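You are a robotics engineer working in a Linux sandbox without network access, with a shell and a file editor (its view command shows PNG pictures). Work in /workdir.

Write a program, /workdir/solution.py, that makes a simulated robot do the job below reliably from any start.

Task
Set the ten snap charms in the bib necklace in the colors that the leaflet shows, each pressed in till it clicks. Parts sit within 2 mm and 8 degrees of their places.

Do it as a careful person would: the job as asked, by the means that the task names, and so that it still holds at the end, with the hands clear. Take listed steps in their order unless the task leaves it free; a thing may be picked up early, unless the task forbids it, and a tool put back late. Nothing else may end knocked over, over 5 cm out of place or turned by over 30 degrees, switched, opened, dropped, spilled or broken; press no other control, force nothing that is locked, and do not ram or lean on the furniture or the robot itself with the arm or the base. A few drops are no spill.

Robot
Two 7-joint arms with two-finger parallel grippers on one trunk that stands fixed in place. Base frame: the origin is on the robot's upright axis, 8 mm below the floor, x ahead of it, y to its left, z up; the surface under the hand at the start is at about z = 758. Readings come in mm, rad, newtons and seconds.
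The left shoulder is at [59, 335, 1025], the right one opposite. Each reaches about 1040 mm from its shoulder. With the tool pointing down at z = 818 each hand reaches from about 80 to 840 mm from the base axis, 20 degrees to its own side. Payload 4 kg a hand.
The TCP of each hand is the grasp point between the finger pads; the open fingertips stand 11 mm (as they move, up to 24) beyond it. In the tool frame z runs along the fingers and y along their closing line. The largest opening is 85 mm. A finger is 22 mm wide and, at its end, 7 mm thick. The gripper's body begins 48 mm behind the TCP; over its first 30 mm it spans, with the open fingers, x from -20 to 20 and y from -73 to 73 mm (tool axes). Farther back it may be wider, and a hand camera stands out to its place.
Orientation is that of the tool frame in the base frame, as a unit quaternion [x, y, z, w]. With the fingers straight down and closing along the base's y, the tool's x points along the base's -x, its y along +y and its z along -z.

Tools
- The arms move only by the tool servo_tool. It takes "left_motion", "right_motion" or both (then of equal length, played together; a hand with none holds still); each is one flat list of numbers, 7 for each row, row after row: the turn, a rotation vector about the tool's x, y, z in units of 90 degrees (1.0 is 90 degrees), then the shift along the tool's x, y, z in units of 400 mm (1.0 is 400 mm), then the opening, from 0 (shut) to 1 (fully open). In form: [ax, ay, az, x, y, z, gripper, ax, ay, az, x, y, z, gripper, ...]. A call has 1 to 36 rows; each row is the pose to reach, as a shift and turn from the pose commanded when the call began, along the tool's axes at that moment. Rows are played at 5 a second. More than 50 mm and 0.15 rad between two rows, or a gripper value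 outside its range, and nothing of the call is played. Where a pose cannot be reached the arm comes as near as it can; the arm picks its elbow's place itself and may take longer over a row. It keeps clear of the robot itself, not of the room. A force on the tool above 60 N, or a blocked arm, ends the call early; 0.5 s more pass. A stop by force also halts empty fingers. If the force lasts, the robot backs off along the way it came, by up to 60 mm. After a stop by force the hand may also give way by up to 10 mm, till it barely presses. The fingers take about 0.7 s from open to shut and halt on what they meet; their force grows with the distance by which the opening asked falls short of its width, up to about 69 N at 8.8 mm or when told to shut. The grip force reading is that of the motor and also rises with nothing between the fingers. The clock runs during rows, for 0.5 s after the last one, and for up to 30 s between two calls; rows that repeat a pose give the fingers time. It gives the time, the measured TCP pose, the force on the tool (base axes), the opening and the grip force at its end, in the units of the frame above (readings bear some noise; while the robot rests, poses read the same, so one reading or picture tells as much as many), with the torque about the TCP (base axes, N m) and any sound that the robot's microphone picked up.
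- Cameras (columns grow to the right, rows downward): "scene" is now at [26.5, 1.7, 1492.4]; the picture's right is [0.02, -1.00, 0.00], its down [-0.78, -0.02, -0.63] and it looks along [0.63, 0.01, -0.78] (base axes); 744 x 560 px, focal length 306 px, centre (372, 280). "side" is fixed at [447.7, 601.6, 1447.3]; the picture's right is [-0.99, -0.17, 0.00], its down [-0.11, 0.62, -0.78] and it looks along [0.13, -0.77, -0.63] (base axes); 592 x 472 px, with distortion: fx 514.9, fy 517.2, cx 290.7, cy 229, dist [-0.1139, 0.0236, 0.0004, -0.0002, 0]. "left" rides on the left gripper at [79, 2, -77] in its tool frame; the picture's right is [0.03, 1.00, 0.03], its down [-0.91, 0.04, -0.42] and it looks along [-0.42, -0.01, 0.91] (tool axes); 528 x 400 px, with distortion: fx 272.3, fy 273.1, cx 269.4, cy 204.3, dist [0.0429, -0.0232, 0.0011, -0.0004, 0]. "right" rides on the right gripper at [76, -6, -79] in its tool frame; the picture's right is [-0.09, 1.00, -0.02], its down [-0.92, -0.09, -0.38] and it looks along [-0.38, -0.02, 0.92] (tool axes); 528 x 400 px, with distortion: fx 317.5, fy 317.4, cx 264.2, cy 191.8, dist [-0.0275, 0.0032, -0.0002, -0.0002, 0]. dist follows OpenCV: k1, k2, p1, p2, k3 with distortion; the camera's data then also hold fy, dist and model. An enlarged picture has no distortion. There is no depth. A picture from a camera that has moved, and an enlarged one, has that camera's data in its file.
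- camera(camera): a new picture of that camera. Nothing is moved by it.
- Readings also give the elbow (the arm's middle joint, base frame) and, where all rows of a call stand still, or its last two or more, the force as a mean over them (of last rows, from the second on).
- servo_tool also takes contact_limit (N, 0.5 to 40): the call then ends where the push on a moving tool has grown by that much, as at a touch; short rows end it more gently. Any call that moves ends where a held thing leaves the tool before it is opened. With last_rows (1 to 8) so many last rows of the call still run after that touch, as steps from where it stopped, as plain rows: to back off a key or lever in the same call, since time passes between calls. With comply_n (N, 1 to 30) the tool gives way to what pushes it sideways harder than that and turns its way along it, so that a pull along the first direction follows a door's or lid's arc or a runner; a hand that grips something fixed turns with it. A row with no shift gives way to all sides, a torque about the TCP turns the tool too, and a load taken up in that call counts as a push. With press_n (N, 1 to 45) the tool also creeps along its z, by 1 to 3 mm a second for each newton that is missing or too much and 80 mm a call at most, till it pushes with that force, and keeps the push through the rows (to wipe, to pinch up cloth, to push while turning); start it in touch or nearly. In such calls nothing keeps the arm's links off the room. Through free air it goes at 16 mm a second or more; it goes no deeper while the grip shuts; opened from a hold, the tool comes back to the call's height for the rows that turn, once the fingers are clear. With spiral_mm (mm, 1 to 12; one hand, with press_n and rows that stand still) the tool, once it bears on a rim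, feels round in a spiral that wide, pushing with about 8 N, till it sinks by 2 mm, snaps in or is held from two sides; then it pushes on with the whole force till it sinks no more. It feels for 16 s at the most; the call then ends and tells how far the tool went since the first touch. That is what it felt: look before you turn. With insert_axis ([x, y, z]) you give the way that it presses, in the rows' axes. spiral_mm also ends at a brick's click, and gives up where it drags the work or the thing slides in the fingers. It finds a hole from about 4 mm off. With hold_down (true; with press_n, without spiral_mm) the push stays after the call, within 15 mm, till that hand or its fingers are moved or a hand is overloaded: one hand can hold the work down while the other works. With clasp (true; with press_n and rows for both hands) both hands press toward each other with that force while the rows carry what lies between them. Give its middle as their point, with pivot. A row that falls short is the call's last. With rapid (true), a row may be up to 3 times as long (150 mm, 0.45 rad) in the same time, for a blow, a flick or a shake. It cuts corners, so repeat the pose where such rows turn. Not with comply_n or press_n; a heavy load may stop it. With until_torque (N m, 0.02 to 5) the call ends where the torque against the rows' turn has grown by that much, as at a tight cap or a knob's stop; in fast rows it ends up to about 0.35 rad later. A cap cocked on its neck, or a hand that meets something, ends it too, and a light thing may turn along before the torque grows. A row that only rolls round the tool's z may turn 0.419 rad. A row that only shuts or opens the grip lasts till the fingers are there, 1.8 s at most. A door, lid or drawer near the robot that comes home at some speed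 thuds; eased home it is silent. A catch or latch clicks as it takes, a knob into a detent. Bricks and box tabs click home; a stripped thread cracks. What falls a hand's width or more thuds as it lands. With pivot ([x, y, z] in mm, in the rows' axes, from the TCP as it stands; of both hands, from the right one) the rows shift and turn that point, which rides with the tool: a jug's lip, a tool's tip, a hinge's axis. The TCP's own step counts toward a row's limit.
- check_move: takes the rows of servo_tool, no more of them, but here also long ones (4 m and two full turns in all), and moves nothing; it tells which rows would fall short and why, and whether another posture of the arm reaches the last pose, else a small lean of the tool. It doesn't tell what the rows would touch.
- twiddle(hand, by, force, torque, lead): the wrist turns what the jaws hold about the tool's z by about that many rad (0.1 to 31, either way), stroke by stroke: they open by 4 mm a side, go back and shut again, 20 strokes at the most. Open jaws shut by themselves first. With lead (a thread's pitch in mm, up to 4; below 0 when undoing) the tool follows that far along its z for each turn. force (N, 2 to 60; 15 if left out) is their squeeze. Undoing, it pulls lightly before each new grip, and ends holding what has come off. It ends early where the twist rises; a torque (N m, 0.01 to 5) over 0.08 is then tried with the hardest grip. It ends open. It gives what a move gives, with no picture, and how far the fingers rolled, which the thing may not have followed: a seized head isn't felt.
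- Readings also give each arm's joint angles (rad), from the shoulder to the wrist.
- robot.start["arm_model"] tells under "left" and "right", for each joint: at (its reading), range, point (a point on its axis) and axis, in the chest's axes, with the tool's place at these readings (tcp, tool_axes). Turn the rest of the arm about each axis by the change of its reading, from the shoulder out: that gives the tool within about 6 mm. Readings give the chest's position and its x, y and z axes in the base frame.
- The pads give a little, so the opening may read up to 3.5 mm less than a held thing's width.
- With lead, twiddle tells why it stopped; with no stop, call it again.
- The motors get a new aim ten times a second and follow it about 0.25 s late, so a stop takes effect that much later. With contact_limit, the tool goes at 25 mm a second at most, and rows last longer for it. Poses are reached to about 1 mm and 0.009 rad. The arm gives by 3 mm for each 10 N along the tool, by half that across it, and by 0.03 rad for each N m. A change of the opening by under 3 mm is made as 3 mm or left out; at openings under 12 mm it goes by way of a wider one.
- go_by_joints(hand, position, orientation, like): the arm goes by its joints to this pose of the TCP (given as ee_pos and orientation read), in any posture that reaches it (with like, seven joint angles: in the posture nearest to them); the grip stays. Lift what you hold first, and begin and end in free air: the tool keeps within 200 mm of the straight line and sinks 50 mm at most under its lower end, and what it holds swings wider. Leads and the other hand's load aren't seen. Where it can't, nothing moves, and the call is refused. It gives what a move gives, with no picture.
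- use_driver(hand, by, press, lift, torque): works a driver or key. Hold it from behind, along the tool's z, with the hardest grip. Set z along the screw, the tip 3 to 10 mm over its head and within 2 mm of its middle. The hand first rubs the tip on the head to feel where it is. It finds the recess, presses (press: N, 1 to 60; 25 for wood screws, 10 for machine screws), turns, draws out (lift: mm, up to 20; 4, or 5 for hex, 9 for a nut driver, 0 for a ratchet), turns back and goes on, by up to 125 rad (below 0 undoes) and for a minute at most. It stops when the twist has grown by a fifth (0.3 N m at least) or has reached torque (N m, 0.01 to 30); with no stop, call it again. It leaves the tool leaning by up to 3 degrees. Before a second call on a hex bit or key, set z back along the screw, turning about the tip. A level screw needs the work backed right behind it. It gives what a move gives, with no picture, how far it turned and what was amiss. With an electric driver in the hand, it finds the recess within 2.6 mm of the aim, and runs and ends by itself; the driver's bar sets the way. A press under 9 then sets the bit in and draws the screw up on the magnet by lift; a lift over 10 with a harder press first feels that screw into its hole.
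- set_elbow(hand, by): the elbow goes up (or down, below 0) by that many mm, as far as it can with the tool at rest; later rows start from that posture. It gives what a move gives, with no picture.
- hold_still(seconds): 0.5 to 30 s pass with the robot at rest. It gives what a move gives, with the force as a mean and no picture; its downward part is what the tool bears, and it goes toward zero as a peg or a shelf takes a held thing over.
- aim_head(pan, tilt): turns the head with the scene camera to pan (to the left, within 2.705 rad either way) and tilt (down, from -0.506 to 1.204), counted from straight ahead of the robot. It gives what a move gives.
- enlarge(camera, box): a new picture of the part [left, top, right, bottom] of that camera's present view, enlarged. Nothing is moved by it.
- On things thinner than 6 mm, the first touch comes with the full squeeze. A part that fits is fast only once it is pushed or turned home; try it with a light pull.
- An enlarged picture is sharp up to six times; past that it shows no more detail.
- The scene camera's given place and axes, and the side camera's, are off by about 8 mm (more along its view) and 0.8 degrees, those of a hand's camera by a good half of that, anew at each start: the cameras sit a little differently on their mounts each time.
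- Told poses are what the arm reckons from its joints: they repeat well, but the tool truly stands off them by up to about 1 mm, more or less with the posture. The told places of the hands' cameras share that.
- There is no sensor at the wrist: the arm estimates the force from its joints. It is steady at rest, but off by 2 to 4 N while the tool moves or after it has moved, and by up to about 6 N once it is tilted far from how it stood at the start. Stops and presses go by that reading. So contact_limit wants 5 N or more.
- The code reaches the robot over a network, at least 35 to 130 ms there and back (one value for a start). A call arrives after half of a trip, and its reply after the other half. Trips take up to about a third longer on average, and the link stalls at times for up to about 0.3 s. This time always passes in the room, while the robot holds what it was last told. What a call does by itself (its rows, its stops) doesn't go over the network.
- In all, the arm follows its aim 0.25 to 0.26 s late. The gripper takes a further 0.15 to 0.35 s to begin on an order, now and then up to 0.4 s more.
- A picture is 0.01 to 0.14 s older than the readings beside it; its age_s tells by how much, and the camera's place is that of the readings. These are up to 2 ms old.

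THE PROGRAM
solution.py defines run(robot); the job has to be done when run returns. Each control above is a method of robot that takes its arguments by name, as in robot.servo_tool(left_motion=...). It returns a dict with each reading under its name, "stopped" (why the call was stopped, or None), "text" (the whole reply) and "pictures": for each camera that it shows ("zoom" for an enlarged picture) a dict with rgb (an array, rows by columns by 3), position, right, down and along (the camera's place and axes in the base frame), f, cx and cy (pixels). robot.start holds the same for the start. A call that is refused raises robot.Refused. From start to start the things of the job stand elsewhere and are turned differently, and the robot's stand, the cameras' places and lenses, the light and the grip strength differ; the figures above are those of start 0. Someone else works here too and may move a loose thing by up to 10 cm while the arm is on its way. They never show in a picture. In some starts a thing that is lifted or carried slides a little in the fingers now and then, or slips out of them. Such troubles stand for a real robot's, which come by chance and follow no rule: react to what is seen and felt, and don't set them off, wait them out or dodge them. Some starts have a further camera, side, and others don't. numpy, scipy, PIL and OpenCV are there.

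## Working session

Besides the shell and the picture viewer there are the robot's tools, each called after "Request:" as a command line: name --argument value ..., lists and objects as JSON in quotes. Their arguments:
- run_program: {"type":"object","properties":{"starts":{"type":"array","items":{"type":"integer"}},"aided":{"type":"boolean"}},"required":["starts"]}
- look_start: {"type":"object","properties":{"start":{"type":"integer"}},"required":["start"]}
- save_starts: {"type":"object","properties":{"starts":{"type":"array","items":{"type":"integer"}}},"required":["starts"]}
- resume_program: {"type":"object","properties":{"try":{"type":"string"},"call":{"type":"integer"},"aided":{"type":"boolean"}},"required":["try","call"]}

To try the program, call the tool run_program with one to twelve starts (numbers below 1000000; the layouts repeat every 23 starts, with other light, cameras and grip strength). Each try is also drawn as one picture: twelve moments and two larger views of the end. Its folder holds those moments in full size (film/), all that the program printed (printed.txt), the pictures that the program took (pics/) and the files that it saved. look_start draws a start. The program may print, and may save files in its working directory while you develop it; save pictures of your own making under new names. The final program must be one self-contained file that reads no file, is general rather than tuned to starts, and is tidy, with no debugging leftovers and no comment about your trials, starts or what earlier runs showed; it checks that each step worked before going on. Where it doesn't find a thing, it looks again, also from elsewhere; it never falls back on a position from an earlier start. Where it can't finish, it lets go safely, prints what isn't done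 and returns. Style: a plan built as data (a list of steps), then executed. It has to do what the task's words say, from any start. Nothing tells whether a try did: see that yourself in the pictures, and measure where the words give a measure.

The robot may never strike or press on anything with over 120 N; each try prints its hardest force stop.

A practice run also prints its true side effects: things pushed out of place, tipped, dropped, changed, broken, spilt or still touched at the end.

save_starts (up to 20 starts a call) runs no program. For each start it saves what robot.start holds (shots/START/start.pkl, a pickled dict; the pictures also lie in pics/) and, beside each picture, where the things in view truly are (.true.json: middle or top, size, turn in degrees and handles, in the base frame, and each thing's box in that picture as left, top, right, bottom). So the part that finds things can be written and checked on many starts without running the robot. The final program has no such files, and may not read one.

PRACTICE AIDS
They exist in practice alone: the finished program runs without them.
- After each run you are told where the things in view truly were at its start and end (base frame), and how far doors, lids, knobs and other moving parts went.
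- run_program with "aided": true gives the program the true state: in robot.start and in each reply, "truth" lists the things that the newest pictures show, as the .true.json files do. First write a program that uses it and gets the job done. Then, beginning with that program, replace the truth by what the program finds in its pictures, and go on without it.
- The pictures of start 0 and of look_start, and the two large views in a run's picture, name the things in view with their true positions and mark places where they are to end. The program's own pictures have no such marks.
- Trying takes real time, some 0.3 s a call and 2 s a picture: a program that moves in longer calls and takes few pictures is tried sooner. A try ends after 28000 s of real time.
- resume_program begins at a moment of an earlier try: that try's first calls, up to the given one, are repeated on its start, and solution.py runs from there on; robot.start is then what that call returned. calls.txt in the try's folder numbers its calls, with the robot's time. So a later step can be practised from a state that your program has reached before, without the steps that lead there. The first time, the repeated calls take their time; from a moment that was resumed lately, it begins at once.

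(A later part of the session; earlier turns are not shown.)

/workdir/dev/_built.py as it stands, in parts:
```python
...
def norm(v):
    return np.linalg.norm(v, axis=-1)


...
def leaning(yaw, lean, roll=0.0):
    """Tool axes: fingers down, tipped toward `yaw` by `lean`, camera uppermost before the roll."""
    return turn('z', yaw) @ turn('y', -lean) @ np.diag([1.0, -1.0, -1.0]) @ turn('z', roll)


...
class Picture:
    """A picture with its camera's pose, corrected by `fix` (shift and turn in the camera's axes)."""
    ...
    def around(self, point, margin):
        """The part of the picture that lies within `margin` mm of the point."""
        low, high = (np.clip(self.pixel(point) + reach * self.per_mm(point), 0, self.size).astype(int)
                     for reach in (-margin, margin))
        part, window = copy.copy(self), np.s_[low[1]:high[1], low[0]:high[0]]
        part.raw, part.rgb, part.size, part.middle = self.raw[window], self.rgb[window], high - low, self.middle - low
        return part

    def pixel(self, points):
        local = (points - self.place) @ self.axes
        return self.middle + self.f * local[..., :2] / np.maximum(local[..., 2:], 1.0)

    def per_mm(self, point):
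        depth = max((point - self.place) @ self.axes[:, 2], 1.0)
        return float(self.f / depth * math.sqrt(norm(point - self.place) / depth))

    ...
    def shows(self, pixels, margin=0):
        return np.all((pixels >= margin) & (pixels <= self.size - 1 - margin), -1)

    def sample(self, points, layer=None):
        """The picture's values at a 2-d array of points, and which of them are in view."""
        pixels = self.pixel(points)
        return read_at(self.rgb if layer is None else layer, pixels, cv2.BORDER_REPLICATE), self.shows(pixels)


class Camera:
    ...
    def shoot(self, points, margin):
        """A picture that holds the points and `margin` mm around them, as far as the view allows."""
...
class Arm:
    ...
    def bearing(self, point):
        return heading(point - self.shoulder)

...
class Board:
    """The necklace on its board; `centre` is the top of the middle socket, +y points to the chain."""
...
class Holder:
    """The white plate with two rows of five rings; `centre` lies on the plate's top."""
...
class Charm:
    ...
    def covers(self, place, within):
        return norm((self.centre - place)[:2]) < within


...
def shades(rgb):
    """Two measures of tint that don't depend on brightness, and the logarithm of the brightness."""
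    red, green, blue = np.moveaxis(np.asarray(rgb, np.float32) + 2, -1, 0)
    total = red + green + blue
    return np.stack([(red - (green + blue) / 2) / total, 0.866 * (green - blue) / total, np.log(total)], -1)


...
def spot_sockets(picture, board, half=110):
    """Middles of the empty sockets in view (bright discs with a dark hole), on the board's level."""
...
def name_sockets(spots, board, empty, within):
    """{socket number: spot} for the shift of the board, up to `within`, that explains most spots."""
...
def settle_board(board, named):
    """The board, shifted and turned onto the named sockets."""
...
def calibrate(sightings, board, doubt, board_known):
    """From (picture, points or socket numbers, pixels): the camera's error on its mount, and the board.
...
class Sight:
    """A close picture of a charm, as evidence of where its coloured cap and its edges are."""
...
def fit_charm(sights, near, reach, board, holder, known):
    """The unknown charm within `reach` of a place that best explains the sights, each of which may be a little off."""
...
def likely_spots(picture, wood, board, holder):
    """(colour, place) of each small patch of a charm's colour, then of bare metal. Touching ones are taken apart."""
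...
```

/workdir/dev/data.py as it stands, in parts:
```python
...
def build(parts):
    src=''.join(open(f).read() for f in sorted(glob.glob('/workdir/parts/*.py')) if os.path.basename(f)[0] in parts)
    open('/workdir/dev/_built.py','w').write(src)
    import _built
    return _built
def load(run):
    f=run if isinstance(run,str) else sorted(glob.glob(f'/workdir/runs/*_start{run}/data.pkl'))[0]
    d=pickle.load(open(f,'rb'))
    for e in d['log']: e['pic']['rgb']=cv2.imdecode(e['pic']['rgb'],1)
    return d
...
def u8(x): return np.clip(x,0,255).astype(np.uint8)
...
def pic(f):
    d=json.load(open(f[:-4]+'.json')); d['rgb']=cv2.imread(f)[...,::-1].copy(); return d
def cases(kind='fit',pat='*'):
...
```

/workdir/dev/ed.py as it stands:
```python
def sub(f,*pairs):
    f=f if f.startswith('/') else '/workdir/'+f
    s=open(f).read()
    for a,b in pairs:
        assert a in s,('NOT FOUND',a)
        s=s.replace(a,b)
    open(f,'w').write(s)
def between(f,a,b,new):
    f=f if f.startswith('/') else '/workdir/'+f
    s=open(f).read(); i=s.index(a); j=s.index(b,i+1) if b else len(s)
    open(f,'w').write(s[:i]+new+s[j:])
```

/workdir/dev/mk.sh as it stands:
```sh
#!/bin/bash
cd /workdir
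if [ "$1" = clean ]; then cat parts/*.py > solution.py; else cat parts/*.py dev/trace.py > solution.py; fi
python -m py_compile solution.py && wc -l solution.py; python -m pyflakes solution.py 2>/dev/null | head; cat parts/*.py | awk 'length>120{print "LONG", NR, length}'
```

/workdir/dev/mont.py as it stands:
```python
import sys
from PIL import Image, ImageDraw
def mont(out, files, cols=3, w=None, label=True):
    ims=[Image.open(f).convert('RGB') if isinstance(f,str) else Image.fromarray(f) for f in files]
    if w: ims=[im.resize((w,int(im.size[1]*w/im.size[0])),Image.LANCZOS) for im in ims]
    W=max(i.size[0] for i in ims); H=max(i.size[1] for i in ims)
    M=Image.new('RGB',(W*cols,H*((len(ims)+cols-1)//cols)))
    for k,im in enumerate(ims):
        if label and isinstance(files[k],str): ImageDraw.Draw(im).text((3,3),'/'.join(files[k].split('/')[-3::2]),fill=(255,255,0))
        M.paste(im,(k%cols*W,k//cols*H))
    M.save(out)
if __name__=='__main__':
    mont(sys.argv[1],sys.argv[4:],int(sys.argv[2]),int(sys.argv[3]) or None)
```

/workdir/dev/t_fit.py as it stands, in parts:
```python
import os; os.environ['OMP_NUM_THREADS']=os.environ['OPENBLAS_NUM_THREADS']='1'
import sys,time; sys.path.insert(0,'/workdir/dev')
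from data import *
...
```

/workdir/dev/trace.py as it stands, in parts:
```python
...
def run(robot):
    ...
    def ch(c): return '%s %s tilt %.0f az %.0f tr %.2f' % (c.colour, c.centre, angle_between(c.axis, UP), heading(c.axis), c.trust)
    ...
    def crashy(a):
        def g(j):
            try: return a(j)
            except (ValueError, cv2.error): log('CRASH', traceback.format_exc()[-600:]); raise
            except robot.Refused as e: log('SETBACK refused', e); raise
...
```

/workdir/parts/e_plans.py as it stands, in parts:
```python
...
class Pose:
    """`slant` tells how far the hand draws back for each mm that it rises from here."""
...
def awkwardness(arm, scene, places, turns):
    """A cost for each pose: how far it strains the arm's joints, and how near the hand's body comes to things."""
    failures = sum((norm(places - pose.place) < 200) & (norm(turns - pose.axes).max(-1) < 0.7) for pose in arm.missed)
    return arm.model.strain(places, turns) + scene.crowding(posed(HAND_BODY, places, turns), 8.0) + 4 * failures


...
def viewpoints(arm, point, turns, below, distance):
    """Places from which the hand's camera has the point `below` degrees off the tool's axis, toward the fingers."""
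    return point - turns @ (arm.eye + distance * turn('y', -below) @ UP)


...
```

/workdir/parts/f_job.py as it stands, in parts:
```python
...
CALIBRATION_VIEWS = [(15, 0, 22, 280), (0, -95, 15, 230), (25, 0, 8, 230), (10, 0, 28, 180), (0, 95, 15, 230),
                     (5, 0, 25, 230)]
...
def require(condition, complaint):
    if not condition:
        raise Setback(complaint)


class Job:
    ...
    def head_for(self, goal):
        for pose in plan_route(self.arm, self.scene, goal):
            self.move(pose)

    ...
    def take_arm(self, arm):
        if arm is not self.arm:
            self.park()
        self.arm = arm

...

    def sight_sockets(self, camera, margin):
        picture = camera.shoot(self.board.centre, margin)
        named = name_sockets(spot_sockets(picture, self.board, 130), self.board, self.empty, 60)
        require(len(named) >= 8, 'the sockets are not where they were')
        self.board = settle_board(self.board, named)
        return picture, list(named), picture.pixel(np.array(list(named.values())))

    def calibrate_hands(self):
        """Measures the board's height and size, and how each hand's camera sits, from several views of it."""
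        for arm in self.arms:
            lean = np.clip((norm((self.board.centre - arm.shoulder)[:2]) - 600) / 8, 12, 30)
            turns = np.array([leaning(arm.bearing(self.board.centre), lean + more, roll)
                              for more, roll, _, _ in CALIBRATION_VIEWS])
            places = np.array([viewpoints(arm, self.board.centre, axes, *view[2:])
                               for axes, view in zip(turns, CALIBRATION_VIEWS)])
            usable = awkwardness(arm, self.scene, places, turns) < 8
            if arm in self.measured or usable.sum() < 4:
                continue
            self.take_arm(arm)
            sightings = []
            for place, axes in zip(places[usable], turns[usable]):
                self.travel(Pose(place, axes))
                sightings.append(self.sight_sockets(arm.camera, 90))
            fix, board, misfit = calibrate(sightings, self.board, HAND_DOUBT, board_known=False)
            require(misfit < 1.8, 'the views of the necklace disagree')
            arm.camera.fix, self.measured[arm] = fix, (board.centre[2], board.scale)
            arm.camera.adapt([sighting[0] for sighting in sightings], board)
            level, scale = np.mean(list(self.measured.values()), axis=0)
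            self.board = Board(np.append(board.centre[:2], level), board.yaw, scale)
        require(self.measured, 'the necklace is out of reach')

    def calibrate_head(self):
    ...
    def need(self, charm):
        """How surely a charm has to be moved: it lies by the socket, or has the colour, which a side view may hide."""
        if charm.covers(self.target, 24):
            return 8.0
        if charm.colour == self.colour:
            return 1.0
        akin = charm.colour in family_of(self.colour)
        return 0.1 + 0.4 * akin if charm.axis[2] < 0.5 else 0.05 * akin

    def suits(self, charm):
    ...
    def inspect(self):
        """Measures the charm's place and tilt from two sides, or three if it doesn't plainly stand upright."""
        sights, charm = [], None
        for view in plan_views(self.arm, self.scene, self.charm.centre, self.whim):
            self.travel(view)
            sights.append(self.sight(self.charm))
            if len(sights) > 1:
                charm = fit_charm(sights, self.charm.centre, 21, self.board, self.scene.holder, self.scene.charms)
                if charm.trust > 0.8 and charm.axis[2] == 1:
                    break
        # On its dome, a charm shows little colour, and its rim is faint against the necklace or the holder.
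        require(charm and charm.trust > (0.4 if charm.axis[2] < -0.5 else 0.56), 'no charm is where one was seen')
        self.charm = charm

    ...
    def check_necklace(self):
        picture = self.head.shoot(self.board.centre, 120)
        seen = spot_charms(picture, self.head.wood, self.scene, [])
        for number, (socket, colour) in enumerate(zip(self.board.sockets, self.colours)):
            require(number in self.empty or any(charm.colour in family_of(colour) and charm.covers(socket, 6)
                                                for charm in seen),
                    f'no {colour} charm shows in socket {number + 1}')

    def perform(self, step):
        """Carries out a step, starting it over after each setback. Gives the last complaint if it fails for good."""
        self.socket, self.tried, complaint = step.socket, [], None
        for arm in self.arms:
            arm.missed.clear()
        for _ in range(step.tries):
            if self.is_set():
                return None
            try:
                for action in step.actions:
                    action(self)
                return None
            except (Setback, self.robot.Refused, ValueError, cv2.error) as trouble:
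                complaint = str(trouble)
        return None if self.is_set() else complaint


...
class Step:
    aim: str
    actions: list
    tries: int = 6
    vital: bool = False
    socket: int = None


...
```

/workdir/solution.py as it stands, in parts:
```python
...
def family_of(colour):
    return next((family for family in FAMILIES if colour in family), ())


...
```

View /workdir/view/m.png

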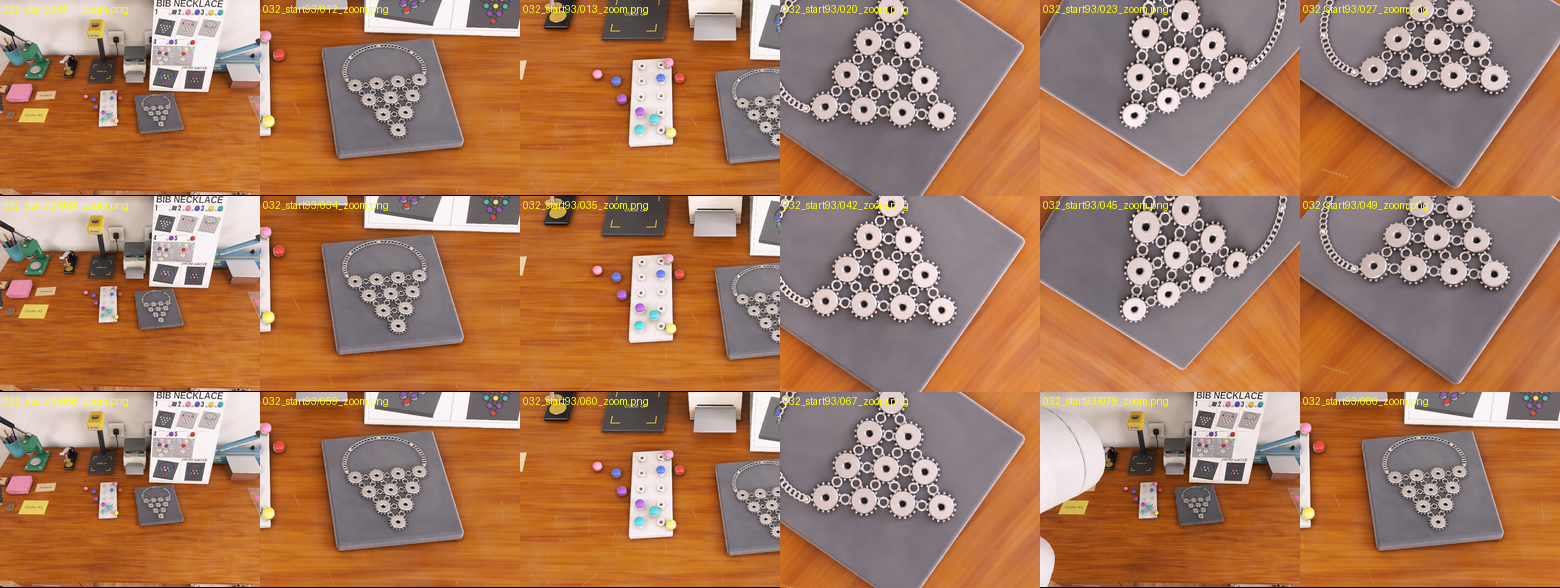

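```bash
cd /workdir && cat > /tmp/e.py <<'E'
import sys; sys.path.insert(0,'/workdir/dev')
from ed import *
between('parts/f_job.py','    def sight_sockets(','            fix, board, misfit = calibrate(sightings','''    def sight_sockets(self, camera, margin):
        for wider in (0, 60):
            picture = camera.shoot(self.board.centre, margin + wider)
            named = name_sockets(spot_sockets(picture, self.board, 150), self.board, self.empty, 80)
            if len(named) >= 9:
                break
        require(len(named) >= 7, 'the sockets are not where they were')
        self.board = settle_board(self.board, named)
        return picture, list(named), picture.pixel(np.array(list(named.values())))

    def board_views(self, arm):
        """The calibration views that suit the arm, each aimed at where the board was last seen."""
        lean = np.clip((norm((self.board.centre - arm.shoulder)[:2]) - 600) / 8, 12, 30)
        for more, roll, below, distance in CALIBRATION_VIEWS:
            axes = leaning(arm.bearing(self.board.centre), lean + more, roll)
            place = viewpoints(arm, self.board.centre, axes, below, distance)
            if awkwardness(arm, self.scene, place[None], axes[None])[0] < 8:
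                yield Pose(place, axes)

    def calibrate_hands(self):
        """Measures the board's height and size, and how each hand's camera sits, from several views of it."""
        for arm in self.arms:
            if arm in self.measured or len(list(self.board_views(arm))) < 4:
                continue
            self.take_arm(arm)
            sightings = []
            for view in self.board_views(arm):
                self.head_for(view)
                sightings.append(self.sight_sockets(arm.camera, 90))
            require(len(sightings) >= 3, 'the necklace cannot be seen from enough sides')
''')
sub('parts/f_job.py',('charm.covers(socket, 6)','charm.covers(socket, 10)'),('    tries: int = 6','    tries: int = 8'))
E
python /tmp/e.py; dev/mk.sh; grep -E "choose|fit|SETBACK" runs/032_start78/log.txt | awk '$1>=335 && $1<700' | cut -c1-135; grep -E "choose|fit|SETBACK" runs/032_start93/log.txt | awk '$1>=470 && $1<580' | cut -c1-135
```

```text
1731 solution.py
 342   557 SETBACK the charm slipped out of the fingers
 356   571 choose pink [680.1 154.2 757. ] tilt 0 az 0 tr 0.98
 364   592 fit left 2 pink [680.2 154.5 757.2] tilt 0 az 0 tr 0.92 tint 0.13 -0.07 err [-0.8  0.5  0.4] T0
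 370   608 fit left 2 pink [680.2 154.5 757.3] tilt 0 az 0 tr 0.93 tint 0.11 -0.07 err [-0.8  0.5  0.5] T0
 370   608 SETBACK the charm has another colour
 384   619 choose teal [ 385.5 -223.1  755.6] tilt 89 az 149 tr 0.98
 389   637 fit left 2 teal [ 384.9 -222.5  756. ] tilt 90 az 149 tr 0.84 tint -0.26 -0.01 err [ 0.5  0.5 -0. ] T90
 391   640 fit left 3 teal [ 384.9 -222.4  756. ] tilt 90 az 149 tr 0.88 tint -0.26 -0.01 err [0.5 0.6 0. ] T90
 416   685 fit right 2 teal [601.6 220.4 756.3] tilt 31 az 168 tr 0.99 tint -0.22 -0.02 err [ 0.5  1.2 -0.3] T31
 419   692 fit right 3 teal [601.4 220.6 756.3] tilt 31 az 169 tr 0.99 tint -0.25 -0.02 err [ 0.4  1.4 -0.3] T31
 419   692 SETBACK the charm has another colour
 455   754 choose yellow [600.3 104.8 769.9] tilt 92 az 0 tr 0.62
 466   791 fit left 2 pink [605.7 107.4 763.7] tilt 180 az -180 tr 0.19 tint 0.00 0.01 err [-37.3  43.4  -2.5] T0
 469   798 fit left 3 yellow [604.7 106.7 762.9] tilt 180 az -180 tr 0.19 tint 0.01 0.02 err [-38.3  42.7  -3.2] T0
 469   798 SETBACK no charm is where one was seen
 505   852 choose pink [775.6 167.5 756.7] tilt 29 az -40 tr 0.94
 511   878 fit right 2 pink [777.8 168.  756.7] tilt 31 az -33 tr 0.90 tint 0.12 -0.04 err [1.  0.5 0.1] T31
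 513   881 fit right 3 pink [777.6 167.9 756.8] tilt 30 az -34 tr 0.90 tint 0.13 -0.05 err [0.8 0.5 0.2] T31
 534   919 fit right 2 pink [ 510.9 -349.3  755.9] tilt 30 az 47 tr 0.91 tint 0.02 -0.04 err [ 0.3  0.1 -0.7] T31
 536   922 fit right 3 pink [ 510.9 -349.5  755.7] tilt 30 az 46 tr 0.91 tint 0.02 -0.04 err [ 0.2 -0.2 -0.9] T31
 593  1002 SETBACK the charm did not click
 627  1065 choose yellow [579.3 122.7 771.1] tilt 75 az -179 tr 0.69
 632  1081 fit right 2 pink [586.1 102.5 769.5] tilt 90 az -68 tr 0.27 tint 0.01 0.00 err [-57.6  40.3   1.5] T0
 634  1084 fit right 3 pink [561.4 102.7 768.4] tilt 88 az -52 tr 0.50 tint 0.00 -0.01 err [-82.8  40.1   0.3] T0
 634  1084 SETBACK no charm is where one was seen
 664  1133 choose yellow [589.3   7.1 756.2] tilt 136 az 9 tr 0.65
 671  1152 fit left 2 pink [589.9   7.1 752.3] tilt 180 az -180 tr 0.67 tint 0.01 0.01 err [-0.1  1.1 -0.8] T180
 674  1158 fit left 3 pink [590.1   7.1 752.2] tilt 180 az -180 tr 0.65 tint 0.01 0.01 err [ 0.1  1.1 -0.9] T180
 695  1195 fit left 2 red [660.  276.4 755.8] tilt 91 az 38 tr 0.80 tint 0.35 0.00 err [ 0.6  0.2 -0.1] T90
 477   762 SETBACK the charm slipped out of the fingers
 485   773 choose yellow [ 525.4 -102.5  776.9] tilt 180 az -180 tr 0.62
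 493   792 fit left 2 yellow [ 526.3 -102.4  776.8] tilt 180 az -180 tr 0.38 tint 0.00 0.01 err [-0.7 -0.4  0.6] T164
 495   795 fit left 3 yellow [ 526.4 -102.3  776.8] tilt 180 az -180 tr 0.39 tint 0.00 0.01 err [-0.6 -0.3  0.6] T164
 495   795 SETBACK no charm is where one was seen
 502   803 choose yellow [ 525.  -102.4  777.6] tilt 180 az -180 tr 0.62
 510   822 fit left 2 yellow [ 526.  -102.7  776.6] tilt 180 az -180 tr 0.38 tint -0.00 0.01 err [-1.  -0.7  0.4] T164
 513   827 fit left 3 yellow [ 526.8 -102.3  776.8] tilt 180 az -180 tr 0.37 tint -0.00 0.01 err [-0.2 -0.3  0.6] T164
 513   827 SETBACK no charm is where one was seen
 521   840 choose yellow [ 525.2 -102.5  777.3] tilt 180 az -180 tr 0.61
 529   858 fit left 2 yellow [ 525.9 -102.5  776.6] tilt 180 az -180 tr 0.36 tint 0.01 0.01 err [-1.1 -0.5  0.4] T164
 531   862 fit left 3 yellow [ 525.9 -102.6  776.4] tilt 180 az -180 tr 0.39 tint 0.01 0.01 err [-1.1 -0.6  0.3] T164
 531   862 SETBACK no charm is where one was seen
 542   869 choose yellow [ 525.  -102.4  777.6] tilt 180 az -180 tr 0.62
 547   892 fit right 2 yellow [ 527.1 -102.4  775.9] tilt 180 az -180 tr 0.40 tint -0.00 0.01 err [ 0.1 -0.4 -0.2] T164
 550   897 fit right 3 yellow [ 527.1 -102.3  775.9] tilt 180 az -180 tr 0.42 tint 0.00 0.01 err [ 0.1 -0.3 -0.2] T164
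 571   932 fit right 2 yellow [ 423.2 -353.8  755.9] tilt 89 az -147 tr 0.77 tint 0.00 0.04 err [-0.2 -0.8 -1.2] T90
 574   937 fit right 3 yellow [ 423.3 -353.7  756.1] tilt 90 az -148 tr 0.74 tint 0.01 0.04 err [-0.1 -0.7 -0.9] T90
```

```bash
cd /workdir && sed -i 's/                self.head_for(view)/                self.travel(view)/' parts/f_job.py && cat > /tmp/t.py <<'E'
import sys; sys.path.insert(0,'/workdir/dev')
from data import *
S=build('0abcde'); np.set_printoptions(precision=2,suppress=True)
R=pickle.load(open('/tmp/fit_before.pkl','rb'))
print(sorted(round(r['trust'],2) for r in R if r['tilt']>120 and (r['junk'] or S.norm(r['err'])>5)))
P=np.array([590,6.,753]); ims=[]
for kind in 'spot','handspot':
  k=0
  for c in cases(kind,'032_start78'):
    if not 345<c['n']<460: continue
    p=S.Picture(pic(c['files'][0]),c['fix'],c['gains']); b=S.Board(**c['board']); h=S.Holder(**c['holder'])
    if not p.shows(p.pixel(P),15) or k>=3: continue
    k+=1
    sp=[(col,pl) for col,pl in S.likely_spots(p,c['wood'],b,h) if S.norm(pl-P)<20]
    s=S.Sight(p.around(P,32),P,None,c['wood'],b.scale); ch=S.fit_charm([s],P,9,b,h,[])
    print(c['name'],'permm %.1f'%p.per_mm(P),sp,ch.centre,ch.axis[2],'%.2f'%ch.trust,S.shades(p.sample((P+[4,0,5])[None,None])[0]).ravel())
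    ims.append(cv2.resize(u8(s.picture.rgb),(250,250),interpolation=cv2.INTER_CUBIC))
mont('/workdir/view/a.png',ims,6,250)
E
python /tmp/t.py
```

```text
[0.04, 0.04, 0.05, 0.05, 0.07, 0.07, 0.09, 0.09, 0.13, 0.16, 0.18, 0.21, 0.25, 0.27, 0.27, 0.28, 0.29, 0.33, 0.36, 0.45, 0.51]
32/78:350 permm 1.5 [(None, array([590.72,   6.84, 756.14]))] [589.     6.62 756.15] -0.7657155499395579 0.67 [0.05 0.03 6.25]
32/78:350 permm 2.0 [(None, array([589.82,   7.27, 756.14]))] [589.16   6.82 755.97] -0.7671930893176925 0.69 [0.05 0.02 6.43]
32/78:351 permm 1.6 [(None, array([590.75,   6.86, 756.14]))] [588.43   6.57 756.7 ] -0.7693794491502578 0.68 [0.06 0.03 6.26]
32/78:438 permm 1.0 [(None, array([589.38,   5.53, 756.14]))] [588.86   5.29 755.59] -0.7557459910501114 0.61 [-0.   -0.01  6.62]
32/78:441 permm 1.7 [(None, array([590.01,   7.39, 756.14]))] [590.18   6.83 753.71] -1.0 0.66 [0.02 0.02 6.29]
32/78:455 permm 1.8 [('pink', array([579.8 ,   2.81, 756.14])), (None, array([591.38,   7.76, 756.14]))] [589.26   6.63 756.92] -0.6865824774487594 0.68 [0.02 0.02 6.43]
```

View /workdir/view/a.png

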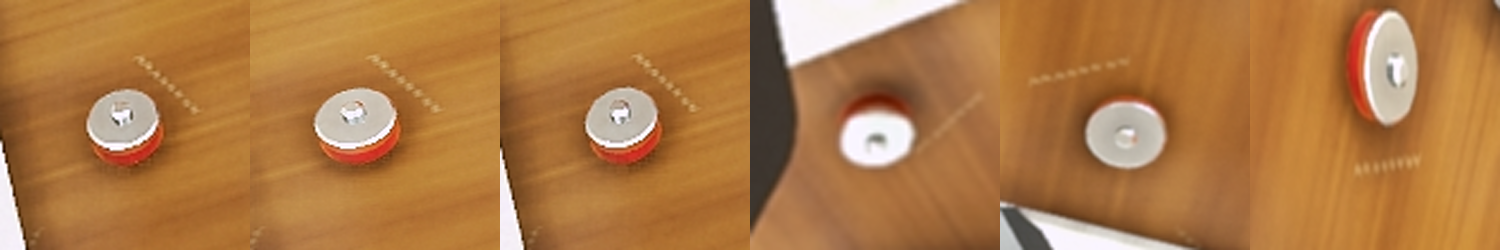

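```bash
cd /workdir && cat > /tmp/e.py <<'E'
import sys; sys.path.insert(0,'/workdir/dev')
from ed import *
sub('parts/f_job.py',
('''        akin = charm.colour in family_of(self.colour)
        return 0.1 + 0.4 * akin if charm.axis[2] < 0.5 else 0.05 * akin
''','''        hidden = 0.1 * (charm.axis[2] < 0.5) + 0.3 * (charm.axis[2] < -0.5)
        return hidden + (0.4 if hidden else 0.05) * (charm.colour in family_of(self.colour))
'''),
('or has the colour, which a side view may hide','or has the colour, which its tilt may hide'),
('(0.4 if charm.axis[2] < -0.5 else 0.56)','(0.34 if charm.axis[2] < -0.5 else 0.56)'),
('ValueError, cv2.error) as trouble','ValueError, IndexError, cv2.error) as trouble'))
sub('dev/trace.py',('except (ValueError, cv2.error)','except (ValueError, IndexError, cv2.error)'))
E
python /tmp/e.py; dev/mk.sh; grep -c "drop charms on purpose" solution.py
```

```text
1731 solution.py
0
```

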